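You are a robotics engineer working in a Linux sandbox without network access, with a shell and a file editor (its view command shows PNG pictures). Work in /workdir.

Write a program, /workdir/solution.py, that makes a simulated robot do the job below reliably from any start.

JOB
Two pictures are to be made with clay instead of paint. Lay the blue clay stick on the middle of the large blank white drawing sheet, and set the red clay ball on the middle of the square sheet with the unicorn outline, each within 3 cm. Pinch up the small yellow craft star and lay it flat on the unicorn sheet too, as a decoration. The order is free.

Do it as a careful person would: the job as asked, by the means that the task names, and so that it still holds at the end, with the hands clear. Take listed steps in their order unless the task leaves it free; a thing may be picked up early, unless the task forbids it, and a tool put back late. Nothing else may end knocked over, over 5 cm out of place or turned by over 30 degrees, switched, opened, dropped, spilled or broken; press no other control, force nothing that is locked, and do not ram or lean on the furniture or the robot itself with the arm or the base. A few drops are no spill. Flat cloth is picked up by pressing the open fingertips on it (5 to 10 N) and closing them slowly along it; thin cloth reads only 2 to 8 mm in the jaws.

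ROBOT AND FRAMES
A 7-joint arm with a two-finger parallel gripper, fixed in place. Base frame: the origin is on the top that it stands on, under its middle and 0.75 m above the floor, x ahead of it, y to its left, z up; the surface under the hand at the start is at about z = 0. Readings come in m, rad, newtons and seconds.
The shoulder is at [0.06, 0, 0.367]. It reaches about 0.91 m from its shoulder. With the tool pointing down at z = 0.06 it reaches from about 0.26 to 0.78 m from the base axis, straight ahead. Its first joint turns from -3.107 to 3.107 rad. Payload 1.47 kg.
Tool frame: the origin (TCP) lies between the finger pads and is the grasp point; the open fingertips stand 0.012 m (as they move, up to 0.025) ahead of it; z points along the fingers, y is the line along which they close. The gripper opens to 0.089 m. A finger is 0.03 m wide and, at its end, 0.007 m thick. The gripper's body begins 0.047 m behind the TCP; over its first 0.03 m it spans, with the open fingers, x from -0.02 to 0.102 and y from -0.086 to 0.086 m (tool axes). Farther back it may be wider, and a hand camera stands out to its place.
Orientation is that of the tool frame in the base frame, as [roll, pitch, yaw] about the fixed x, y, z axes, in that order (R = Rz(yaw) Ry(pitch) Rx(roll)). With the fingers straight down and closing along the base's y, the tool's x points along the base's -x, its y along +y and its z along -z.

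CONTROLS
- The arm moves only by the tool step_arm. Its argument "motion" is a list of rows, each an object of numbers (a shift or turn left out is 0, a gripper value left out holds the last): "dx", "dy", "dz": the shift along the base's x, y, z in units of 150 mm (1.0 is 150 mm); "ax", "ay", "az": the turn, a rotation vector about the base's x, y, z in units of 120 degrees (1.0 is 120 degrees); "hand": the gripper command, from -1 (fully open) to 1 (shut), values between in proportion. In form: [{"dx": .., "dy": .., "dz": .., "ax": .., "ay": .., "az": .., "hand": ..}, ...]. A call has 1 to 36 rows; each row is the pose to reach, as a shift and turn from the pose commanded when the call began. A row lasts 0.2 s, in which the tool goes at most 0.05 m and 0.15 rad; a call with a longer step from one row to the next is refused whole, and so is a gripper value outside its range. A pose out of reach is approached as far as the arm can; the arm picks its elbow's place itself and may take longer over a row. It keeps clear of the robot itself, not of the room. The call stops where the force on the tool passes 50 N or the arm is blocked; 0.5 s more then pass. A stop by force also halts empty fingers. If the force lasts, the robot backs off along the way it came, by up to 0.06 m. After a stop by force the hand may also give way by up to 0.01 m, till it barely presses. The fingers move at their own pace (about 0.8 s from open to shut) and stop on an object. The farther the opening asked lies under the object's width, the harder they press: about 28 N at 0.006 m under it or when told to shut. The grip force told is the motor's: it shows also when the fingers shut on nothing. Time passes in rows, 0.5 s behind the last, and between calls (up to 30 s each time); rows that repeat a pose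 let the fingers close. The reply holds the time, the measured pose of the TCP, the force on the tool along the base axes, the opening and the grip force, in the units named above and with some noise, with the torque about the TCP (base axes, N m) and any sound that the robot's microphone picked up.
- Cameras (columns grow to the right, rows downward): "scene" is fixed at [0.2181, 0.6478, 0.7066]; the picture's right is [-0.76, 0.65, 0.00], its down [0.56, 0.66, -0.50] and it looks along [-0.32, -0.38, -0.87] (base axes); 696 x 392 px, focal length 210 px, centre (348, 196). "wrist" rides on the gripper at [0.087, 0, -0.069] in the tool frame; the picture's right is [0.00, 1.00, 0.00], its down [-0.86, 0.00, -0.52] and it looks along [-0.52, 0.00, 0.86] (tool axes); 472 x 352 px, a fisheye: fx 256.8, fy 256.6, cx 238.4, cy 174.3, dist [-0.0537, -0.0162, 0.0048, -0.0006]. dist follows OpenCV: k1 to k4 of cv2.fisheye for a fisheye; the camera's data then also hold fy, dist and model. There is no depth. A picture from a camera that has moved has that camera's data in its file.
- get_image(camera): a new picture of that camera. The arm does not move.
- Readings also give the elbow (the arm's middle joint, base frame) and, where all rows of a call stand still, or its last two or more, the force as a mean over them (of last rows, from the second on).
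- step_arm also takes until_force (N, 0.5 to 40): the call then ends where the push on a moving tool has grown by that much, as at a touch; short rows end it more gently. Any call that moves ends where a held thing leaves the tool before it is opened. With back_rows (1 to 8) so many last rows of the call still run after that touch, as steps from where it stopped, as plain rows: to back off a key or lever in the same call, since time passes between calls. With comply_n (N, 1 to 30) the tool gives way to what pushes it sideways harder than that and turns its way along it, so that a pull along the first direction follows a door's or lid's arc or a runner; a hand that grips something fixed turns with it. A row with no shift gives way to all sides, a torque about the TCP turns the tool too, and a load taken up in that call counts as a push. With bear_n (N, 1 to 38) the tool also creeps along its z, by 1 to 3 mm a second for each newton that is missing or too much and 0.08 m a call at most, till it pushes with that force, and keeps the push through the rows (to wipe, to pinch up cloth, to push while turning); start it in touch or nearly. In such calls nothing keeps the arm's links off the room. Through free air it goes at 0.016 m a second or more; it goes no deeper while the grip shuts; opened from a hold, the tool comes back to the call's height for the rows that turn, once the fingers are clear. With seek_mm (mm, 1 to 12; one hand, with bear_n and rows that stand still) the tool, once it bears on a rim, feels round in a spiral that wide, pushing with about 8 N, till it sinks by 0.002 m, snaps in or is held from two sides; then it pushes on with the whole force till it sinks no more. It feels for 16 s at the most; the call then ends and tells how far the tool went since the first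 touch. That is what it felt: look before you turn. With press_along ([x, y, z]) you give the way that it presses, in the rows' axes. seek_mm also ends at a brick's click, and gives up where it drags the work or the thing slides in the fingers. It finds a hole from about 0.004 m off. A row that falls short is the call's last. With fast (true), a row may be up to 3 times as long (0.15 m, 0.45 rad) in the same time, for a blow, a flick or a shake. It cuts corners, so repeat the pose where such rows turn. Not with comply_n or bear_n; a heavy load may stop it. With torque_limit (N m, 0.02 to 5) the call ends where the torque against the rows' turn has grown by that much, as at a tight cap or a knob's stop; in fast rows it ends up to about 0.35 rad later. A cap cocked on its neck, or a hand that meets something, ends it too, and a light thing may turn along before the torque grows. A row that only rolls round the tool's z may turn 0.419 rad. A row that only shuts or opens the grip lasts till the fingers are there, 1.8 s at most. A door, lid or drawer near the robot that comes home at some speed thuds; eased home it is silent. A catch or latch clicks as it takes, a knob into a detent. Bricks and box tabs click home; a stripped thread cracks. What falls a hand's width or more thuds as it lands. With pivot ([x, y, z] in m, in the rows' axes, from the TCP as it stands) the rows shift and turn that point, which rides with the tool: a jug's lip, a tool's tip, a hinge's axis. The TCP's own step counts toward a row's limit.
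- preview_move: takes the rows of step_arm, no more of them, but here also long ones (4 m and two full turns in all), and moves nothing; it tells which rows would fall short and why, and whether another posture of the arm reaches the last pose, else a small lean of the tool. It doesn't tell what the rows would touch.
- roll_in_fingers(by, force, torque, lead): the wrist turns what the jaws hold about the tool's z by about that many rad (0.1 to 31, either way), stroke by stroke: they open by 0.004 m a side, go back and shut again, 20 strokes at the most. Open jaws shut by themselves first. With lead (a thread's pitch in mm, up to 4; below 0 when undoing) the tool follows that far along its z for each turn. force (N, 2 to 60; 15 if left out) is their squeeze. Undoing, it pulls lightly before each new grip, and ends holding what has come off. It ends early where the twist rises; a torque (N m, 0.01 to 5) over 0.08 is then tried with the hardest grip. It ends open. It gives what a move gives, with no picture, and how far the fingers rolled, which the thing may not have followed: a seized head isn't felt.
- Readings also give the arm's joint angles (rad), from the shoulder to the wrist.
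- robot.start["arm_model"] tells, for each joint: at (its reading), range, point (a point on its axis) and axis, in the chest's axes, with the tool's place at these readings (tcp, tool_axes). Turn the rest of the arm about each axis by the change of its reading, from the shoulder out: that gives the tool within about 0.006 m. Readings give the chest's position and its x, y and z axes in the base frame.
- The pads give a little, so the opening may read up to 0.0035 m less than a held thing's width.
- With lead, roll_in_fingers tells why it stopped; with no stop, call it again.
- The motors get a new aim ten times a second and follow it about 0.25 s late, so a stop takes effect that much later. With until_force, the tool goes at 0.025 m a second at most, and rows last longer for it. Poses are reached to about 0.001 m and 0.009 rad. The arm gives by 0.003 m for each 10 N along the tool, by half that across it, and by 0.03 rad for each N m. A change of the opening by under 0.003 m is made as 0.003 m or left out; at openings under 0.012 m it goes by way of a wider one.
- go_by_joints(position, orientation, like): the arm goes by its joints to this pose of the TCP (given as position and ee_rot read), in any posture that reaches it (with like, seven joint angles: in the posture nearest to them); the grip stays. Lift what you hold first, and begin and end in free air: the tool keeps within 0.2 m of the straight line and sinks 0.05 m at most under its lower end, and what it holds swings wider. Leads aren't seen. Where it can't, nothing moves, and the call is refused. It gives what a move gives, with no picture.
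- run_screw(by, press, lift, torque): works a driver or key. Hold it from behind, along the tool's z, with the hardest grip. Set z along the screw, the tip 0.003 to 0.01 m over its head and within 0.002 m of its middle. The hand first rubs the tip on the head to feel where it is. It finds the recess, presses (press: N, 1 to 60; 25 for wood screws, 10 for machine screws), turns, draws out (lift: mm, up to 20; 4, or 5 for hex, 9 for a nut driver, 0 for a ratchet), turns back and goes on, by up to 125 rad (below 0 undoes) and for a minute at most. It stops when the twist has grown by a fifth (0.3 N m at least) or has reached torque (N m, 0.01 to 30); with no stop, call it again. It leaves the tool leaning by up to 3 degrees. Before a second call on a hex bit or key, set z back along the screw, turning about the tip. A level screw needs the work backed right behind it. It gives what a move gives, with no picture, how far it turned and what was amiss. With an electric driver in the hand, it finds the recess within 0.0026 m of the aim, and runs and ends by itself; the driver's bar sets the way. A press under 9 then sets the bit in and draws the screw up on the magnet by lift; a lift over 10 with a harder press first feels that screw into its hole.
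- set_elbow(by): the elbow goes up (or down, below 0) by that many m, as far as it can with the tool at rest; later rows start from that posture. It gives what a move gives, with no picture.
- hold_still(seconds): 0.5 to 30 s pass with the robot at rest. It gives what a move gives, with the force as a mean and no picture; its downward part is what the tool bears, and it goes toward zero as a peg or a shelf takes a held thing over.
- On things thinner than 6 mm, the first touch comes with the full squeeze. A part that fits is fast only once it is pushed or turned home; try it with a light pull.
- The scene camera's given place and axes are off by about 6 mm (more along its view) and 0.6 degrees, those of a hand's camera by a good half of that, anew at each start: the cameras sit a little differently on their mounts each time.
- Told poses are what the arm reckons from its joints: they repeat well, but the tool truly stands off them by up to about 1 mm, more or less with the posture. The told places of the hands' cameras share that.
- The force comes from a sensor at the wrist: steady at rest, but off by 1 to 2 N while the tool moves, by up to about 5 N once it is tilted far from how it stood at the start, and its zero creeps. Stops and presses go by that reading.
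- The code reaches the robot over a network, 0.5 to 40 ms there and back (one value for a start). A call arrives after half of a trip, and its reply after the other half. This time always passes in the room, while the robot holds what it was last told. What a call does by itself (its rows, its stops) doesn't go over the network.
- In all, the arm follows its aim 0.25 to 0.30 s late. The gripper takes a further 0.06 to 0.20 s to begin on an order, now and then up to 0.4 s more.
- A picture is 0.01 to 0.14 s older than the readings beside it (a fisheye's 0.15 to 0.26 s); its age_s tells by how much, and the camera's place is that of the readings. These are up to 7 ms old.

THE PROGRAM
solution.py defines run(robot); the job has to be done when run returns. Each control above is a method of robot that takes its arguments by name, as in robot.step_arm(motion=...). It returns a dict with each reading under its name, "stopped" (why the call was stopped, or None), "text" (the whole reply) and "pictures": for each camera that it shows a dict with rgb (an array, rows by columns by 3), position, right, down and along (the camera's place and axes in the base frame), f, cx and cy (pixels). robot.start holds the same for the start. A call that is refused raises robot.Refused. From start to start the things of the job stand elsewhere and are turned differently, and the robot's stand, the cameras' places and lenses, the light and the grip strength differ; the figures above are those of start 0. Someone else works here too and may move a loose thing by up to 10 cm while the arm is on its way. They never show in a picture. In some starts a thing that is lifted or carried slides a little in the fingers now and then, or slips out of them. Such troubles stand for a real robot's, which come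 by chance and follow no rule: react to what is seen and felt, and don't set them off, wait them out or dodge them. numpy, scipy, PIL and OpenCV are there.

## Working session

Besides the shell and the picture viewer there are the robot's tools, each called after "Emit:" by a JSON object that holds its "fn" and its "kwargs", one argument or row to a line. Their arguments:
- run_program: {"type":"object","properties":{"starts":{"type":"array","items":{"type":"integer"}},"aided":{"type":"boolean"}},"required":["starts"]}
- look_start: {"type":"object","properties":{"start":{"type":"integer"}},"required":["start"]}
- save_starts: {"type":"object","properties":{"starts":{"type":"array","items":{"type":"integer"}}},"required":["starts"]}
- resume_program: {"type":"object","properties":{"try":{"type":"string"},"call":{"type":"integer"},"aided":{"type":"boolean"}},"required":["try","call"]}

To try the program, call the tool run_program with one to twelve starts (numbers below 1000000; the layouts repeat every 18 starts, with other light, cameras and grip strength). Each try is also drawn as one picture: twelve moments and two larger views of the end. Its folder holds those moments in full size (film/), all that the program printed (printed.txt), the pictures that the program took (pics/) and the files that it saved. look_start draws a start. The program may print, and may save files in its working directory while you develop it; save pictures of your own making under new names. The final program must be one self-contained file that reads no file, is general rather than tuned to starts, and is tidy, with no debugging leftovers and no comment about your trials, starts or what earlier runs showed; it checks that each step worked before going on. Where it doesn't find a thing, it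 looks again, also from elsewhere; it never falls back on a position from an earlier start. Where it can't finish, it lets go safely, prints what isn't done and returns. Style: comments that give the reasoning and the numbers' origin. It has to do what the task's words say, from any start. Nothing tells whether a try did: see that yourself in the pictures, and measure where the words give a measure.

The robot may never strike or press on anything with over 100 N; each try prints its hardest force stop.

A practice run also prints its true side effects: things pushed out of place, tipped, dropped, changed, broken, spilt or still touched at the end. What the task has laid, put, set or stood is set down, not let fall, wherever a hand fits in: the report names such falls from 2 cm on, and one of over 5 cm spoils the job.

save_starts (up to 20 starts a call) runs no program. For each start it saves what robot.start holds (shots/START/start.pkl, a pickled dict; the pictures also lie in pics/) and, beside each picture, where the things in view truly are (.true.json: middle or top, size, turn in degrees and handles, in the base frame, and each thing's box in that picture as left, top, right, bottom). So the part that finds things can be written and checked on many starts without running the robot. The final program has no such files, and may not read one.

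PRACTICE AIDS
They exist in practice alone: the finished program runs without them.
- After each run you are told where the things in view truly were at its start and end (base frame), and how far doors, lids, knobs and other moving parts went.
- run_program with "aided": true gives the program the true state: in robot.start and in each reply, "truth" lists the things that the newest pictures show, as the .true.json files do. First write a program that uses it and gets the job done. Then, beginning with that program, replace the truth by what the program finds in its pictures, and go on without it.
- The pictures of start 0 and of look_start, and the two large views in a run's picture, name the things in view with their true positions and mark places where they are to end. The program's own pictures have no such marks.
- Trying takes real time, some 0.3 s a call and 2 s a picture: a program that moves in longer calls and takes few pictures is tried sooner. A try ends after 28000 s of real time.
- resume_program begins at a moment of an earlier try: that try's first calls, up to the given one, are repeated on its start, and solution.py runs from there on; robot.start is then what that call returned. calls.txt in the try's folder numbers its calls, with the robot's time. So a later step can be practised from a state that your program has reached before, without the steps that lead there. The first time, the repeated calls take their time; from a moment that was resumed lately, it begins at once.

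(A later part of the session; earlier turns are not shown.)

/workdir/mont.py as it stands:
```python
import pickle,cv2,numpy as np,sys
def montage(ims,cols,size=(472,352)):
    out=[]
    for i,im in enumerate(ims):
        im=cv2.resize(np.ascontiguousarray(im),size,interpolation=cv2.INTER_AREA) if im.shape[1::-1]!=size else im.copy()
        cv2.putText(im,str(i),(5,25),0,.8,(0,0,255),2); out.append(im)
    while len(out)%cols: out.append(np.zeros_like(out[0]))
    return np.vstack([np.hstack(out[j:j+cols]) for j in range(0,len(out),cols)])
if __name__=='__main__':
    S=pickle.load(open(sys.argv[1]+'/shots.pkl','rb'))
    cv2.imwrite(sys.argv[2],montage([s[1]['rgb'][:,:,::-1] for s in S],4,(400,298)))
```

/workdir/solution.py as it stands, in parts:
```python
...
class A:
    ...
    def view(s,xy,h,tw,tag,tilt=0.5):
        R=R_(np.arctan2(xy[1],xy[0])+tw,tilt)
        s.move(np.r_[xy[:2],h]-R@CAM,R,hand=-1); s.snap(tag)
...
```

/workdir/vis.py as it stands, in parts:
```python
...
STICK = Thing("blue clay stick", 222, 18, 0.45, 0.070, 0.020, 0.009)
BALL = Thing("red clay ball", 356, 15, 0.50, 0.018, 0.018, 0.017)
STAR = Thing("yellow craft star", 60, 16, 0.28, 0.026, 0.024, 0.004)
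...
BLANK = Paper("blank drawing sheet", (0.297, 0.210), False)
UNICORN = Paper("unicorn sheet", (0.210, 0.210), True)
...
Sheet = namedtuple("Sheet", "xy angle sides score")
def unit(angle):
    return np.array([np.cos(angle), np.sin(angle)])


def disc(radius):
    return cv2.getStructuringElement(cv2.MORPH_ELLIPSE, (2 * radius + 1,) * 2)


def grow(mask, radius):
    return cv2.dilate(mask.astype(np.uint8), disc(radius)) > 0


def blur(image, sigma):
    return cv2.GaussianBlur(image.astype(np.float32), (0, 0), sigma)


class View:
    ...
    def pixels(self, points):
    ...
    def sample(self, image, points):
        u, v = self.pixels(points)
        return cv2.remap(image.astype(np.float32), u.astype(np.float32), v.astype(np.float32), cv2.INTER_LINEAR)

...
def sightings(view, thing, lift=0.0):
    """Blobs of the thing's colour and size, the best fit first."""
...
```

```bash
cd /workdir; cat > t5.py <<'E'
import pickle,glob,sys
from vis import *
from scipy.spatial.transform import Rotation as Rot
from scipy.optimize import least_squares
def tips(view):
    out=[]
    mid=int(view.cam['cx'])
    for lo,hi in((0,mid),(mid,None)):
        v,u=np.nonzero(view.fingers[:,lo:hi])
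        if len(v)<500: return None
        top=np.sort(v)[8]
        end=v<=top+4
        out.append([lo+u[end].mean(),top-.5])
    return np.array(out)
def calib(view,l,P):
    R=Rot.from_euler('xyz',l['ee_rot']).as_matrix(); p=np.array(l['position'])
    t=tips(view)
    pts=np.array([[P[0],-P[1],P[2]],[P[0],P[1],P[2]]])
    f=least_squares(lambda s:(np.stack(view.pixels(p+(pts-s)@R.T),1)-t).ravel(),np.zeros(3),x_scale=1e-3)
    return f.x,t
name={STICK:'clay stick',BALL:'clay ball',STAR:'craft star'}
P=[0.015,0.0445+0.0035,0.0125]
if len(sys.argv)>1: P=list(map(float,sys.argv[1:]))
allS=[]
for d in sorted(glob.glob('shots/*')):
    s=pickle.load(open(d+'/start.pkl','rb'))
    allS.append(calib(View(s['pictures']['wrist']),s,P)[0])
print('mean/std over starts',np.round(np.median(allS,0)*1e3,1),np.round(np.std(allS,0)*1e3,1),np.round(np.abs(allS).max(0)*1e3,1))
for d in sorted(glob.glob('runs/005_*')):
    S=pickle.load(open(d+'/shots.pkl','rb'))
    sh=[calib(View(p),l,P)[0] for tag,p,tr,l in S[2:11]]
    s=np.median(sh,0)
    print(d,np.round(s*1e3,1),np.round(np.std(sh,0)*1e3,1))
    out=[]
    for tag,p,tr,l in S[11:]:
        th=[k for k in name if name[k]==tag][0]
        t=[t for t in tr if t['name']==tag][0]
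        R=Rot.from_euler('xyz',l['ee_rot']).as_matrix()
        p=dict(p,position=p['position']+R@s)
        for f in sightings(View(p),th):
            e=f['xy']-t['centre'][:2]; yaw=l['ee_rot'][2]
            if np.hypot(*e)<.02: out.append('%.1f,%.1f %.1fx%.1f'%(e@unit(yaw)*1e3,e@unit(yaw-np.pi/2)*1e3,f['length']*1e3,f['width']*1e3))
    print('    ',' | '.join(out))
E
python3 t5.py; python3 -c "
import pickle,cv2,numpy as np
s=pickle.load(open('shots/0/start.pkl','rb'))
cv2.imwrite('viz/a.png',cv2.resize(s['pictures']['wrist']['rgb'][200:300,90:390,::-1],None,fx=4,fy=4,interpolation=cv2.INTER_NEAREST))"
```

```text
mean/std over starts [-3.1  0.6  2.5] [2.3 2.1 3.8] [ 6.8  4.8 10.7]
runs/005_start1 [-1.3  3.3  0.7] [10.3  6.2 11.3]
     -0.5,0.5 73.8x20.7 | -0.4,-0.5 75.0x20.7 | 0.6,-0.4 19.1x18.5 | 1.9,-0.4 21.4x18.3 | 0.6,-0.2 23.0x22.1 | -5.2,-8.0 23.3x22.3
runs/005_start10 [-1.6 -2.4 -1.2] [10.2  7.1 11.7]
     -0.9,0.5 72.3x21.3 | 0.1,-0.8 72.7x21.9 | 1.8,-0.8 20.2x17.8 | 1.5,-0.5 21.3x18.0 | 2.0,1.5 22.4x21.5 | 2.6,1.1 23.0x21.8
runs/005_start12 [-2.2 -0.4  4.2] [0.2 0.2 0.2]
     -0.3,-0.6 74.0x20.7 | 0.1,-0.5 74.7x20.5 | 1.2,-0.9 20.1x18.4 | 1.2,-1.2 21.0x18.9 | 1.1,0.8 23.0x22.9 | 1.5,0.9 23.7x22.8
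runs/005_start13 [-3.6  1.3 -1.7] [ 9.7  6.4 11.6]
     0.1,-0.1 72.2x20.7 | 0.3,1.0 73.4x21.5 | 1.2,0.0 19.3x18.5 | 1.8,-0.5 21.1x18.4 | 0.1,-0.6 22.5x21.7 | 1.2,-1.0 23.2x22.4
runs/005_start3 [-5.9 -0.1 10.9] [10.4  7.2  9.8]
     -1.2,0.3 73.5x20.8 | -0.7,0.7 74.7x20.4 | -0.2,-0.5 19.3x18.8 | 0.8,0.2 21.1x19.5 | -0.2,-0.2 23.1x21.6 | 0.6,0.5 23.5x22.2
runs/005_start8 [-0.3 -0.2 -4.3] [10.4  6.9 12.1]
     0.0,0.7 73.2x20.2 | -0.5,-0.4 73.6x20.0 | 1.8,0.4 19.7x18.1 | 2.3,-0.4 20.9x18.4 | 3.0,0.2 22.0x21.9 | 3.2,0.1 23.1x22.6
```

View /workdir/viz/a.png

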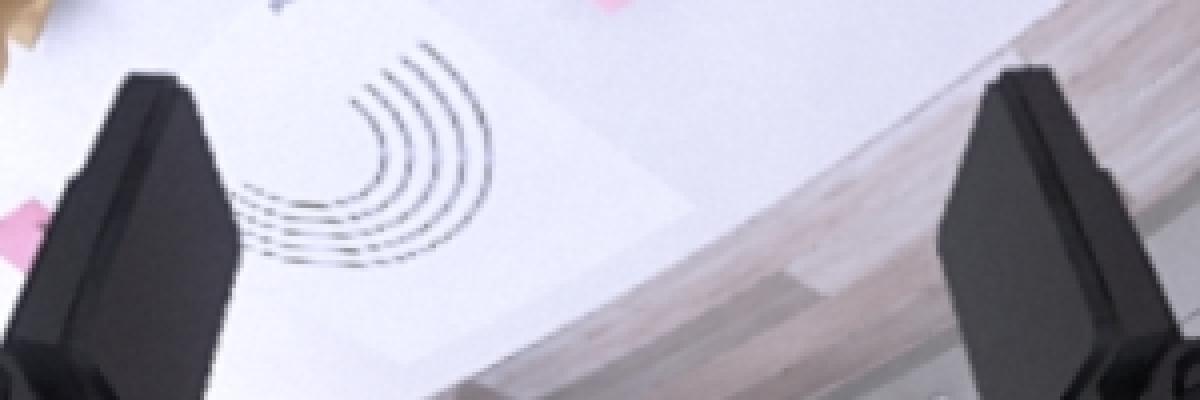

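```bash
cd /workdir; python3 t5.py 0.015 0.049 0.0125 | head -13; cat > vis2.py <<'E'
from vis import *

class Plan:
    """Several views laid on the table plane."""

    def __init__(self, views, centre, half, cell):
        self.cell = cell
        n = int(half / cell)
        self.corner = np.asarray(centre, float) - n * cell
        rows, cols = np.mgrid[:2 * n + 1, :2 * n + 1]
        self.points = np.dstack([self.corner[0] + cols * cell, self.corner[1] + rows * cell, 0.0 * rows])
        self.slope = np.zeros(rows.shape + (2,), np.float32)
        self.weight, pale, seen, self.ink = np.zeros((4,) + rows.shape, np.float32)
        for view in views:
            u, v = view.pixels(self.points)
            (uy, ux), (vy, vx) = np.gradient(u), np.gradient(v)
            density = np.abs(ux * vy - uy * vx) / (cell / 0.002) ** 2     # pixels per (2 mm)^2
            visible = view.sample(view.clear, self.points) > 0.99
            trust = np.minimum(density, 2.0) * visible
            grey = view.rgb[..., :2].mean(2) / view.white[:2].mean()
            soft = blur(grey, 1.2)
            rough = np.hypot(*np.gradient(soft)) > 0.022
            plain = view.clear & view.pale & ~grow(rough | ~view.pale, 3)
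            flat = view.sample(np.log(blur(grey, 0.9) + 1e-3), self.points)
            ok = view.sample(plain, self.points) > 0.99
            burnt = view.sample(blur(view.rgb[..., :2].min(2) >= 252, 2.0), self.points)
            w = trust * cv2.erode(ok.astype(np.uint8), disc(1)) * (1.02 - burnt ** 2)
            gy, gx = np.gradient(flat)
            self.slope += np.dstack([gx, gy]) * w[..., None]
            self.weight += w
            pale += trust * view.sample(view.pale, self.points)
            seen += trust
            paper = cv2.morphologyEx(blur(grey, 0.6), cv2.MORPH_CLOSE, disc(3))
            line = (blur(grey, 0.6) < 0.85 * paper) & (paper > 0.75) & ~grow((view.sat > 0.3), 3)
            self.ink += trust * view.sample(grow(line,1), self.points)
        self.slope /= self.weight[..., None] + 0.1
        self.known = self.weight / (self.weight + 0.1)
        self.seen = seen / (seen + 0.05)
        self.clutter = (seen - pale) / (seen + 0.05)
        self.ink /= seen + 0.05

    def sheets(self, paper, angles):
        size = self.weight.shape[0]
        mid = (size - 1) / 2
        a, b = (int(round(s / self.cell / 2)) for s in paper.size)
        px = 0.001 / self.cell
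        best = np.full(self.weight.shape, -1.0, np.float32)
        best_angle = np.zeros_like(best)
        sides_at = np.zeros((size, size, 4), np.float32)
        for angle in angles:
            M = cv2.getRotationMatrix2D((mid, mid), np.degrees(angle), 1)
            turn = lambda im: cv2.warpAffine(im, M, (size, size))
            back = lambda im: cv2.warpAffine(im, M, (size, size), flags=cv2.WARP_INVERSE_MAP | cv2.INTER_LINEAR)
            known = turn(self.known)
            sides = []
            for axis, (across, along) in enumerate(((a, b), (b, a))):
                g = turn(self.slope @ unit(angle + axis * np.pi / 2).astype(np.float32))
                k = known
                if axis: g, k = g.T, k.T
                # step across the line, less the slope of the light beside it
                g = cv2.blur(g, (1, int(15 * px) | 1)); k = cv2.blur(k, (1, int(15 * px) | 1))
                near = cv2.GaussianBlur(g, (0, 1), 2.5 * px); kn = cv2.GaussianBlur(k, (0, 1), 2.5 * px)
                wide = cv2.GaussianBlur(g, (0, 1), 9 * px) / (cv2.GaussianBlur(k, (0, 1), 9 * px) + 0.05)
                step = (near - kn * wide) * (2.5 * px * 2.507) / 0.6
                step = cv2.blur(np.clip(step / 0.02, -1, 1), (1, 2 * along - int(20 * px) | 1), borderType=cv2.BORDER_CONSTANT)
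                pair = [ndimage.shift(step, (0, across), order=0), -ndimage.shift(step, (0, -across), order=0)] if 0 else [np.roll(step, across, 1), -np.roll(step, -across, 1)]
                sides += [s.T if axis else s for s in pair]
            sides = np.dstack(sides)
            soft = np.sign(sides) * np.sqrt(np.abs(sides) + 0.04) - np.sign(sides) * 0.2
            inner = (2 * a - int(30 * px) | 1, 2 * b - int(30 * px) | 1)
            ink = cv2.blur(turn(self.ink), inner)
            clutter = cv2.blur(turn(self.clutter + 0.5 * (1 - self.seen)), inner)
            score = soft.sum(2) - 8 * np.maximum(clutter - 0.04, 0)
            score -= 40 * (np.maximum(0.04 - ink, 0) if paper.drawn else np.maximum(ink - 0.005, 0))
            score = back(score + 5) - 5
            better = score > best
            best[better] = score[better]; best_angle[better] = angle
            sides_at[better] = back(sides)[better]
        found = []
        for _ in range(4):
            r, c = np.unravel_index(np.argmax(best), best.shape)
            found.append(Sheet(self.points[r, c, :2], float(best_angle[r, c]), sides_at[r, c], float(best[r, c])))
            cv2.circle(best, (int(c), int(r)), int(0.025 / self.cell), -1.0, -1)
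        return found
E
cat > t6.py <<'E'
import pickle,glob,sys,time
from vis2 import *
from mont import montage
ims=[]
np.set_printoptions(precision=2,suppress=True,linewidth=200)
for d in sorted(glob.glob('runs/00[56]_*')):
    S=pickle.load(open(d+'/shots.pkl','rb'))
    V=[(tag,View(p)) for tag,p,tr,l in S]
    T={t['name']:t for sh in S for t in sh[2]}
    t0=time.time()
    P=Plan([v for tag,v in V if tag=='survey'],(0.2,0.2),0.75,0.004)
    for paper,n,tag0 in((BLANK,'drawing sheet','blank'),(UNICORN,'unicorn outline sheet','unicorn')):
        c=np.array(T[n]['centre'][:2]); ang=np.radians(np.arange(0,90 if paper.drawn else 180,2))
        F=P.sheets(paper,ang)
        print(d[5:],tag0,'survey',' | '.join('%.0fmm %.0f %.2f %s'%(np.hypot(*(f.xy-c))*1e3,np.degrees(f.angle),f.score,f.sides if i==0 else '') for i,f in enumerate(F[:3])),'%.1fs'%(time.time()-t0))
        Q=Plan([v for tag,v in V if tag==tag0][:2],c,0.3,0.002)
        F=Q.sheets(paper,ang)
        print(d[5:],tag0,'close ',' | '.join('%.0fmm %.0f %.2f %s'%(np.hypot(*(f.xy-c))*1e3,np.degrees(f.angle),f.score,f.sides if i==0 else '') for i,f in enumerate(F[:3])),'%.1fs'%(time.time()-t0))
        if d[5:] in('005_start3','006_start1','005_start13'):
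            for Z in ((P,Q) if paper is BLANK else (Q,)):
                g=blur(Z.slope,1.2)*0.002/Z.cell
                im=np.clip(np.dstack([128+g[...,0]*20000,128+g[...,1]*20000,128+Z.ink*127])*(.3+.7*Z.known[...,None]),0,255); im[...,2]=np.maximum(im[...,2],Z.ink*255)
                ims.append(im.astype(np.uint8)[::-1])
cv2.imwrite('viz/a.png',montage(ims,3,(450,450)))
E
python3 t6.py
```

```text
mean/std over starts [-1.7  0.6  0.8] [2.3 2.2 3.9] [5.4 4.9 9.2]
runs/005_start1 [ 0.2  3.3 -1. ] [10.6  6.4 11.5]
     0.1,0.6 74.6x20.9 | -0.1,-0.5 76.1x21.0 | 1.3,-0.4 19.3x18.7 | 2.1,-0.4 21.7x18.6 | 1.2,-0.1 23.3x22.4 | -4.6,-7.4 23.7x22.7
runs/005_start10 [-0.1 -2.4 -2.9] [10.4  7.2 11.9]
     -0.4,0.4 73.1x21.5 | 0.3,-0.8 73.8x22.3 | 2.3,-0.8 20.4x18.0 | 1.7,-0.5 21.6x18.3 | 2.6,1.5 22.7x21.7 | 2.9,1.1 23.3x22.1
runs/005_start12 [-0.7 -0.4  2.6] [0.2 0.2 0.2]
     0.2,-0.6 74.8x20.9 | 0.3,-0.5 75.8x20.8 | 1.8,-0.9 20.3x18.6 | 1.4,-1.2 21.4x19.2 | 1.7,0.9 23.2x23.1 | 1.8,0.9 24.0x23.1
runs/005_start13 [-2.2  1.3 -3.4] [ 9.9  6.6 11.8]
     0.7,-0.1 73.0x20.9 | 0.5,1.0 74.5x21.8 | 1.7,-0.0 19.5x18.7 | 2.0,-0.5 21.4x18.7 | 0.7,-0.6 22.8x21.9 | 1.5,-1.0 23.6x22.7
runs/005_start3 [-4.5 -0.1  9.5] [10.7  7.3 10. ]
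     -0.7,0.4 74.2x21.1 | -0.4,0.7 75.7x20.7 | 0.4,-0.4 19.5x19.0 | 1.0,0.2 21.4x19.8 | 0.3,-0.2 23.4x21.8 | 0.9,0.5 23.8x22.5
runs/005_start8 [ 1.2 -0.2 -6.1] [10.6  7.  12.3]
     0.5,0.8 74.0x20.4 | -0.3,-0.4 74.6x20.3 | 2.4,0.3 19.9x18.3 | 2.5,-0.4 21.3x18.6 | 3.5,0.2 22.3x22.1 | 3.5,0.1 23.4x22.9
005_start1 blank survey 8mm 142 1.67 [0.57 0.23 0.29 0.33] | 33mm 140 1.04  | 22mm 140 1.04  1.2s
005_start1 blank close  6mm 140 1.97 [0.35 0.76 0.32 0.39] | 63mm 52 1.56  | 60mm 140 1.36  2.1s
005_start1 unicorn survey 9mm 48 2.29 [0.45 0.5  0.64 0.7 ] | 44mm 46 1.52  | 43mm 48 1.45  2.7s
005_start1 unicorn close  6mm 48 1.98 [0.64 0.15 0.66 0.43] | 36mm 48 1.40  | 33mm 48 1.15  3.2s
005_start10 blank survey 5mm 140 1.78 [0.48 0.37 0.16 0.57] | 652mm 136 1.27  | 29mm 140 1.23  1.3s
005_start10 blank close  3mm 140 2.01 [0.36 0.8  0.34 0.37] | 64mm 50 1.69  | 44mm 136 1.50  2.2s
005_start10 unicorn survey 4mm 48 2.38 [0.63 0.42 0.71 0.64] | 46mm 48 1.62  | 74mm 50 1.48  2.7s
005_start10 unicorn close  4mm 48 2.83 [0.64 0.77 0.93 0.81] | 34mm 48 2.05  | 84mm 48 1.71  3.2s
005_start12 blank survey 3mm 140 1.82 [0.52 0.31 0.27 0.51] | 692mm 46 1.26  | 645mm 138 1.23  1.2s
005_start12 blank close  2mm 140 1.74 [0.2  0.73 0.23 0.42] | 64mm 50 1.72  | 126mm 50 1.24  2.1s
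005_start12 unicorn survey 3mm 48 2.59 [0.57 0.53 0.79 0.87] | 625mm 42 2.22  | 51mm 48 1.87  2.6s
005_start12 unicorn close  2mm 48 2.64 [0.7  0.6  0.8  0.75] | 37mm 48 1.80  | 68mm 46 1.57  3.1s
005_start13 blank survey 8mm 140 1.62 [0.44 0.47 0.17 0.29] | 33mm 140 1.12  | 19mm 138 1.09  1.2s
005_start13 blank close  6mm 140 1.96 [0.32 0.81 0.27 0.43] | 40mm 138 1.45  | 22mm 140 1.34  2.1s
005_start13 unicorn survey 10mm 48 2.16 [0.55 0.64 0.5  0.39] | 69mm 46 1.42  | 26mm 48 1.36  2.6s
005_start13 unicorn close  6mm 48 2.82 [0.66 0.78 0.89 0.8 ] | 43mm 48 1.92  | 68mm 46 1.71  3.1s
005_start3 blank survey 642mm 136 1.37 [0.12 0.35 0.78 0.02] | 602mm 46 1.28  | 13mm 140 1.27  1.3s
005_start3 blank close  63mm 50 1.49 [0.48 0.48 0.01 0.35] | 123mm 48 1.13  | 44mm 50 1.11  2.2s
005_start3 unicorn survey 6mm 48 1.82 [0.23 0.62 0.62 0.4 ] | 622mm 42 1.75  | 46mm 50 1.49  2.8s
005_start3 unicorn close  2mm 42 0.90 [0.32 0.12 0.05 0.14] | 91mm 48 0.87  | 38mm 44 0.86  3.2s
005_start8 blank survey 5mm 140 1.75 [0.37 0.36 0.27 0.49] | 41mm 140 1.14  | 29mm 138 1.10  1.2s
005_start8 blank close  4mm 140 1.56 [0.15 0.62 0.12 0.53] | 41mm 48 1.37  | 60mm 50 1.32  2.2s
005_start8 unicorn survey 5mm 50 2.17 [0.65 0.62 0.39 0.42] | 38mm 48 1.45  | 28mm 48 1.40  2.7s
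005_start8 unicorn close  3mm 48 2.65 [0.53 0.73 0.81 0.78] | 35mm 48 1.75  | 81mm 48 1.59  3.2s
006_start1 blank survey 9mm 140 1.74 [0.51 0.44 0.36 0.21] | 53mm 140 1.32  | 22mm 140 1.08  1.2s
006_start1 blank close  4mm 140 2.27 [0.74 0.43 0.47 0.58] | 31mm 138 1.81  | 59mm 50 1.51  2.2s
006_start1 unicorn survey 9mm 46 2.39 [0.54 0.64 0.61 0.63] | 35mm 44 1.65  | 100mm 46 1.57  2.7s
006_start1 unicorn close  6mm 48 2.98 [0.72 0.86 1.   0.85] | 29mm 46 2.09  | 71mm 48 1.73  3.2s
006_start3 blank survey 641mm 136 1.21 [0.11 0.25 0.65 0.03] | 14mm 138 1.20  | 51mm 48 1.17  1.1s
006_start3 blank close  64mm 50 1.75 [ 0.84  0.32  0.67 -0.01] | 64mm 50 1.54  | 39mm 50 1.44  2.0s
006_start3 unicorn survey 3mm 46 2.21 [0.12 0.73 0.87 0.59] | 57mm 50 1.58  | 26mm 48 1.48  2.5s
006_start3 unicorn close  38mm 44 1.21 [0.01 0.58 0.1  0.37] | 75mm 42 1.21  | 2mm 44 1.13  2.9s
```

View /workdir/viz/a.png

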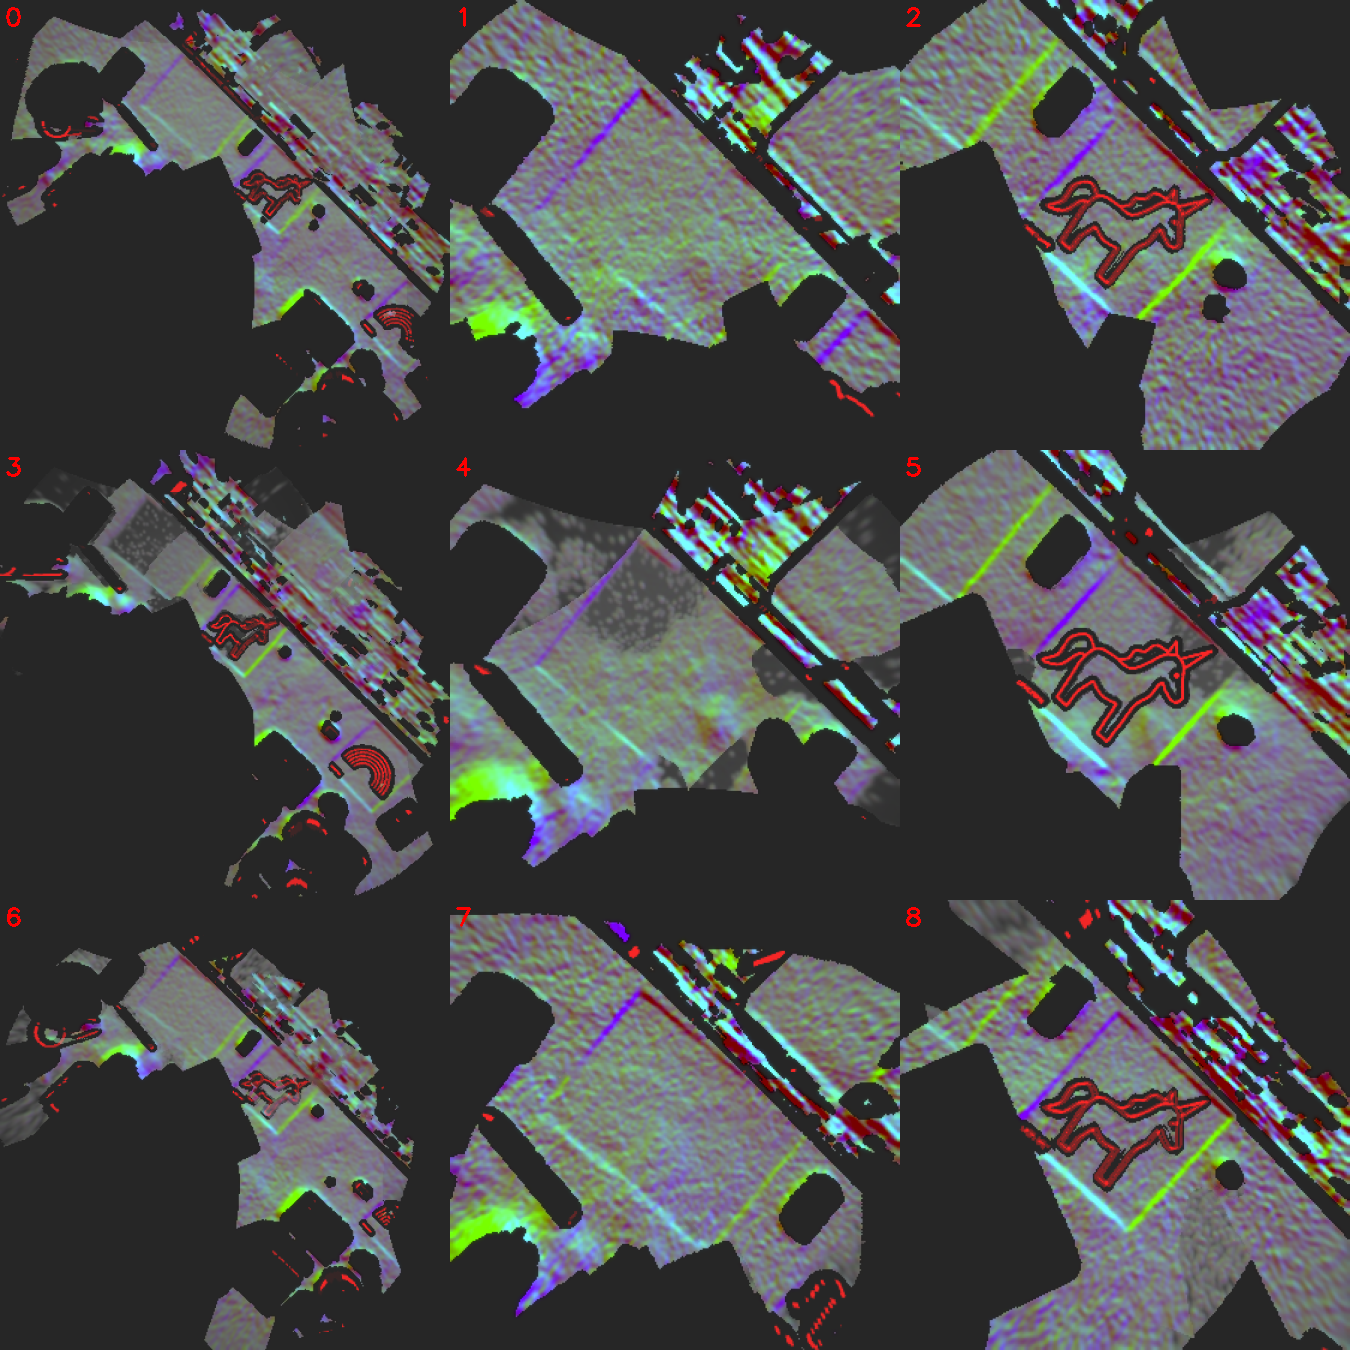

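```bash
cd /workdir; cat > t7.py <<'E'
import pickle,glob,sys,time
from vis2 import *
from mont import montage
ims=[]
for d,idx in(('005_start3',(2,5,6)),('006_start3',(4,11)),('005_start13',(3,6)),('005_start1',(5,7)),('005_start8',(4,)),('005_start12',(5,6))):
    S=pickle.load(open('runs/'+d+'/shots.pkl','rb'))
    for i in idx:
        v=View(S[i][1]); n=blur(v.rgb/v.white,2.0)
        g=np.log(v.rgb[...,:2].mean(2)+1)
        tex=np.sqrt(blur((blur(g,1.5)-blur(g,4))**2,4))
        warm=np.log(n[...,0]/n[...,1]+1e-6); wb=np.log(n[...,0]/n[...,2]+1e-6)
        ims.append(np.clip(np.dstack([(tex>0.006)*255,(v.val<0.85)*255,(warm>0.025)*128+(wb>0.04)*127]),0,255).astype(np.uint8))
cv2.imwrite('viz/a.png',montage(ims,4,(354,264)))
E
python3 t7.py 2>/dev/null
```

```text
(no output)
```

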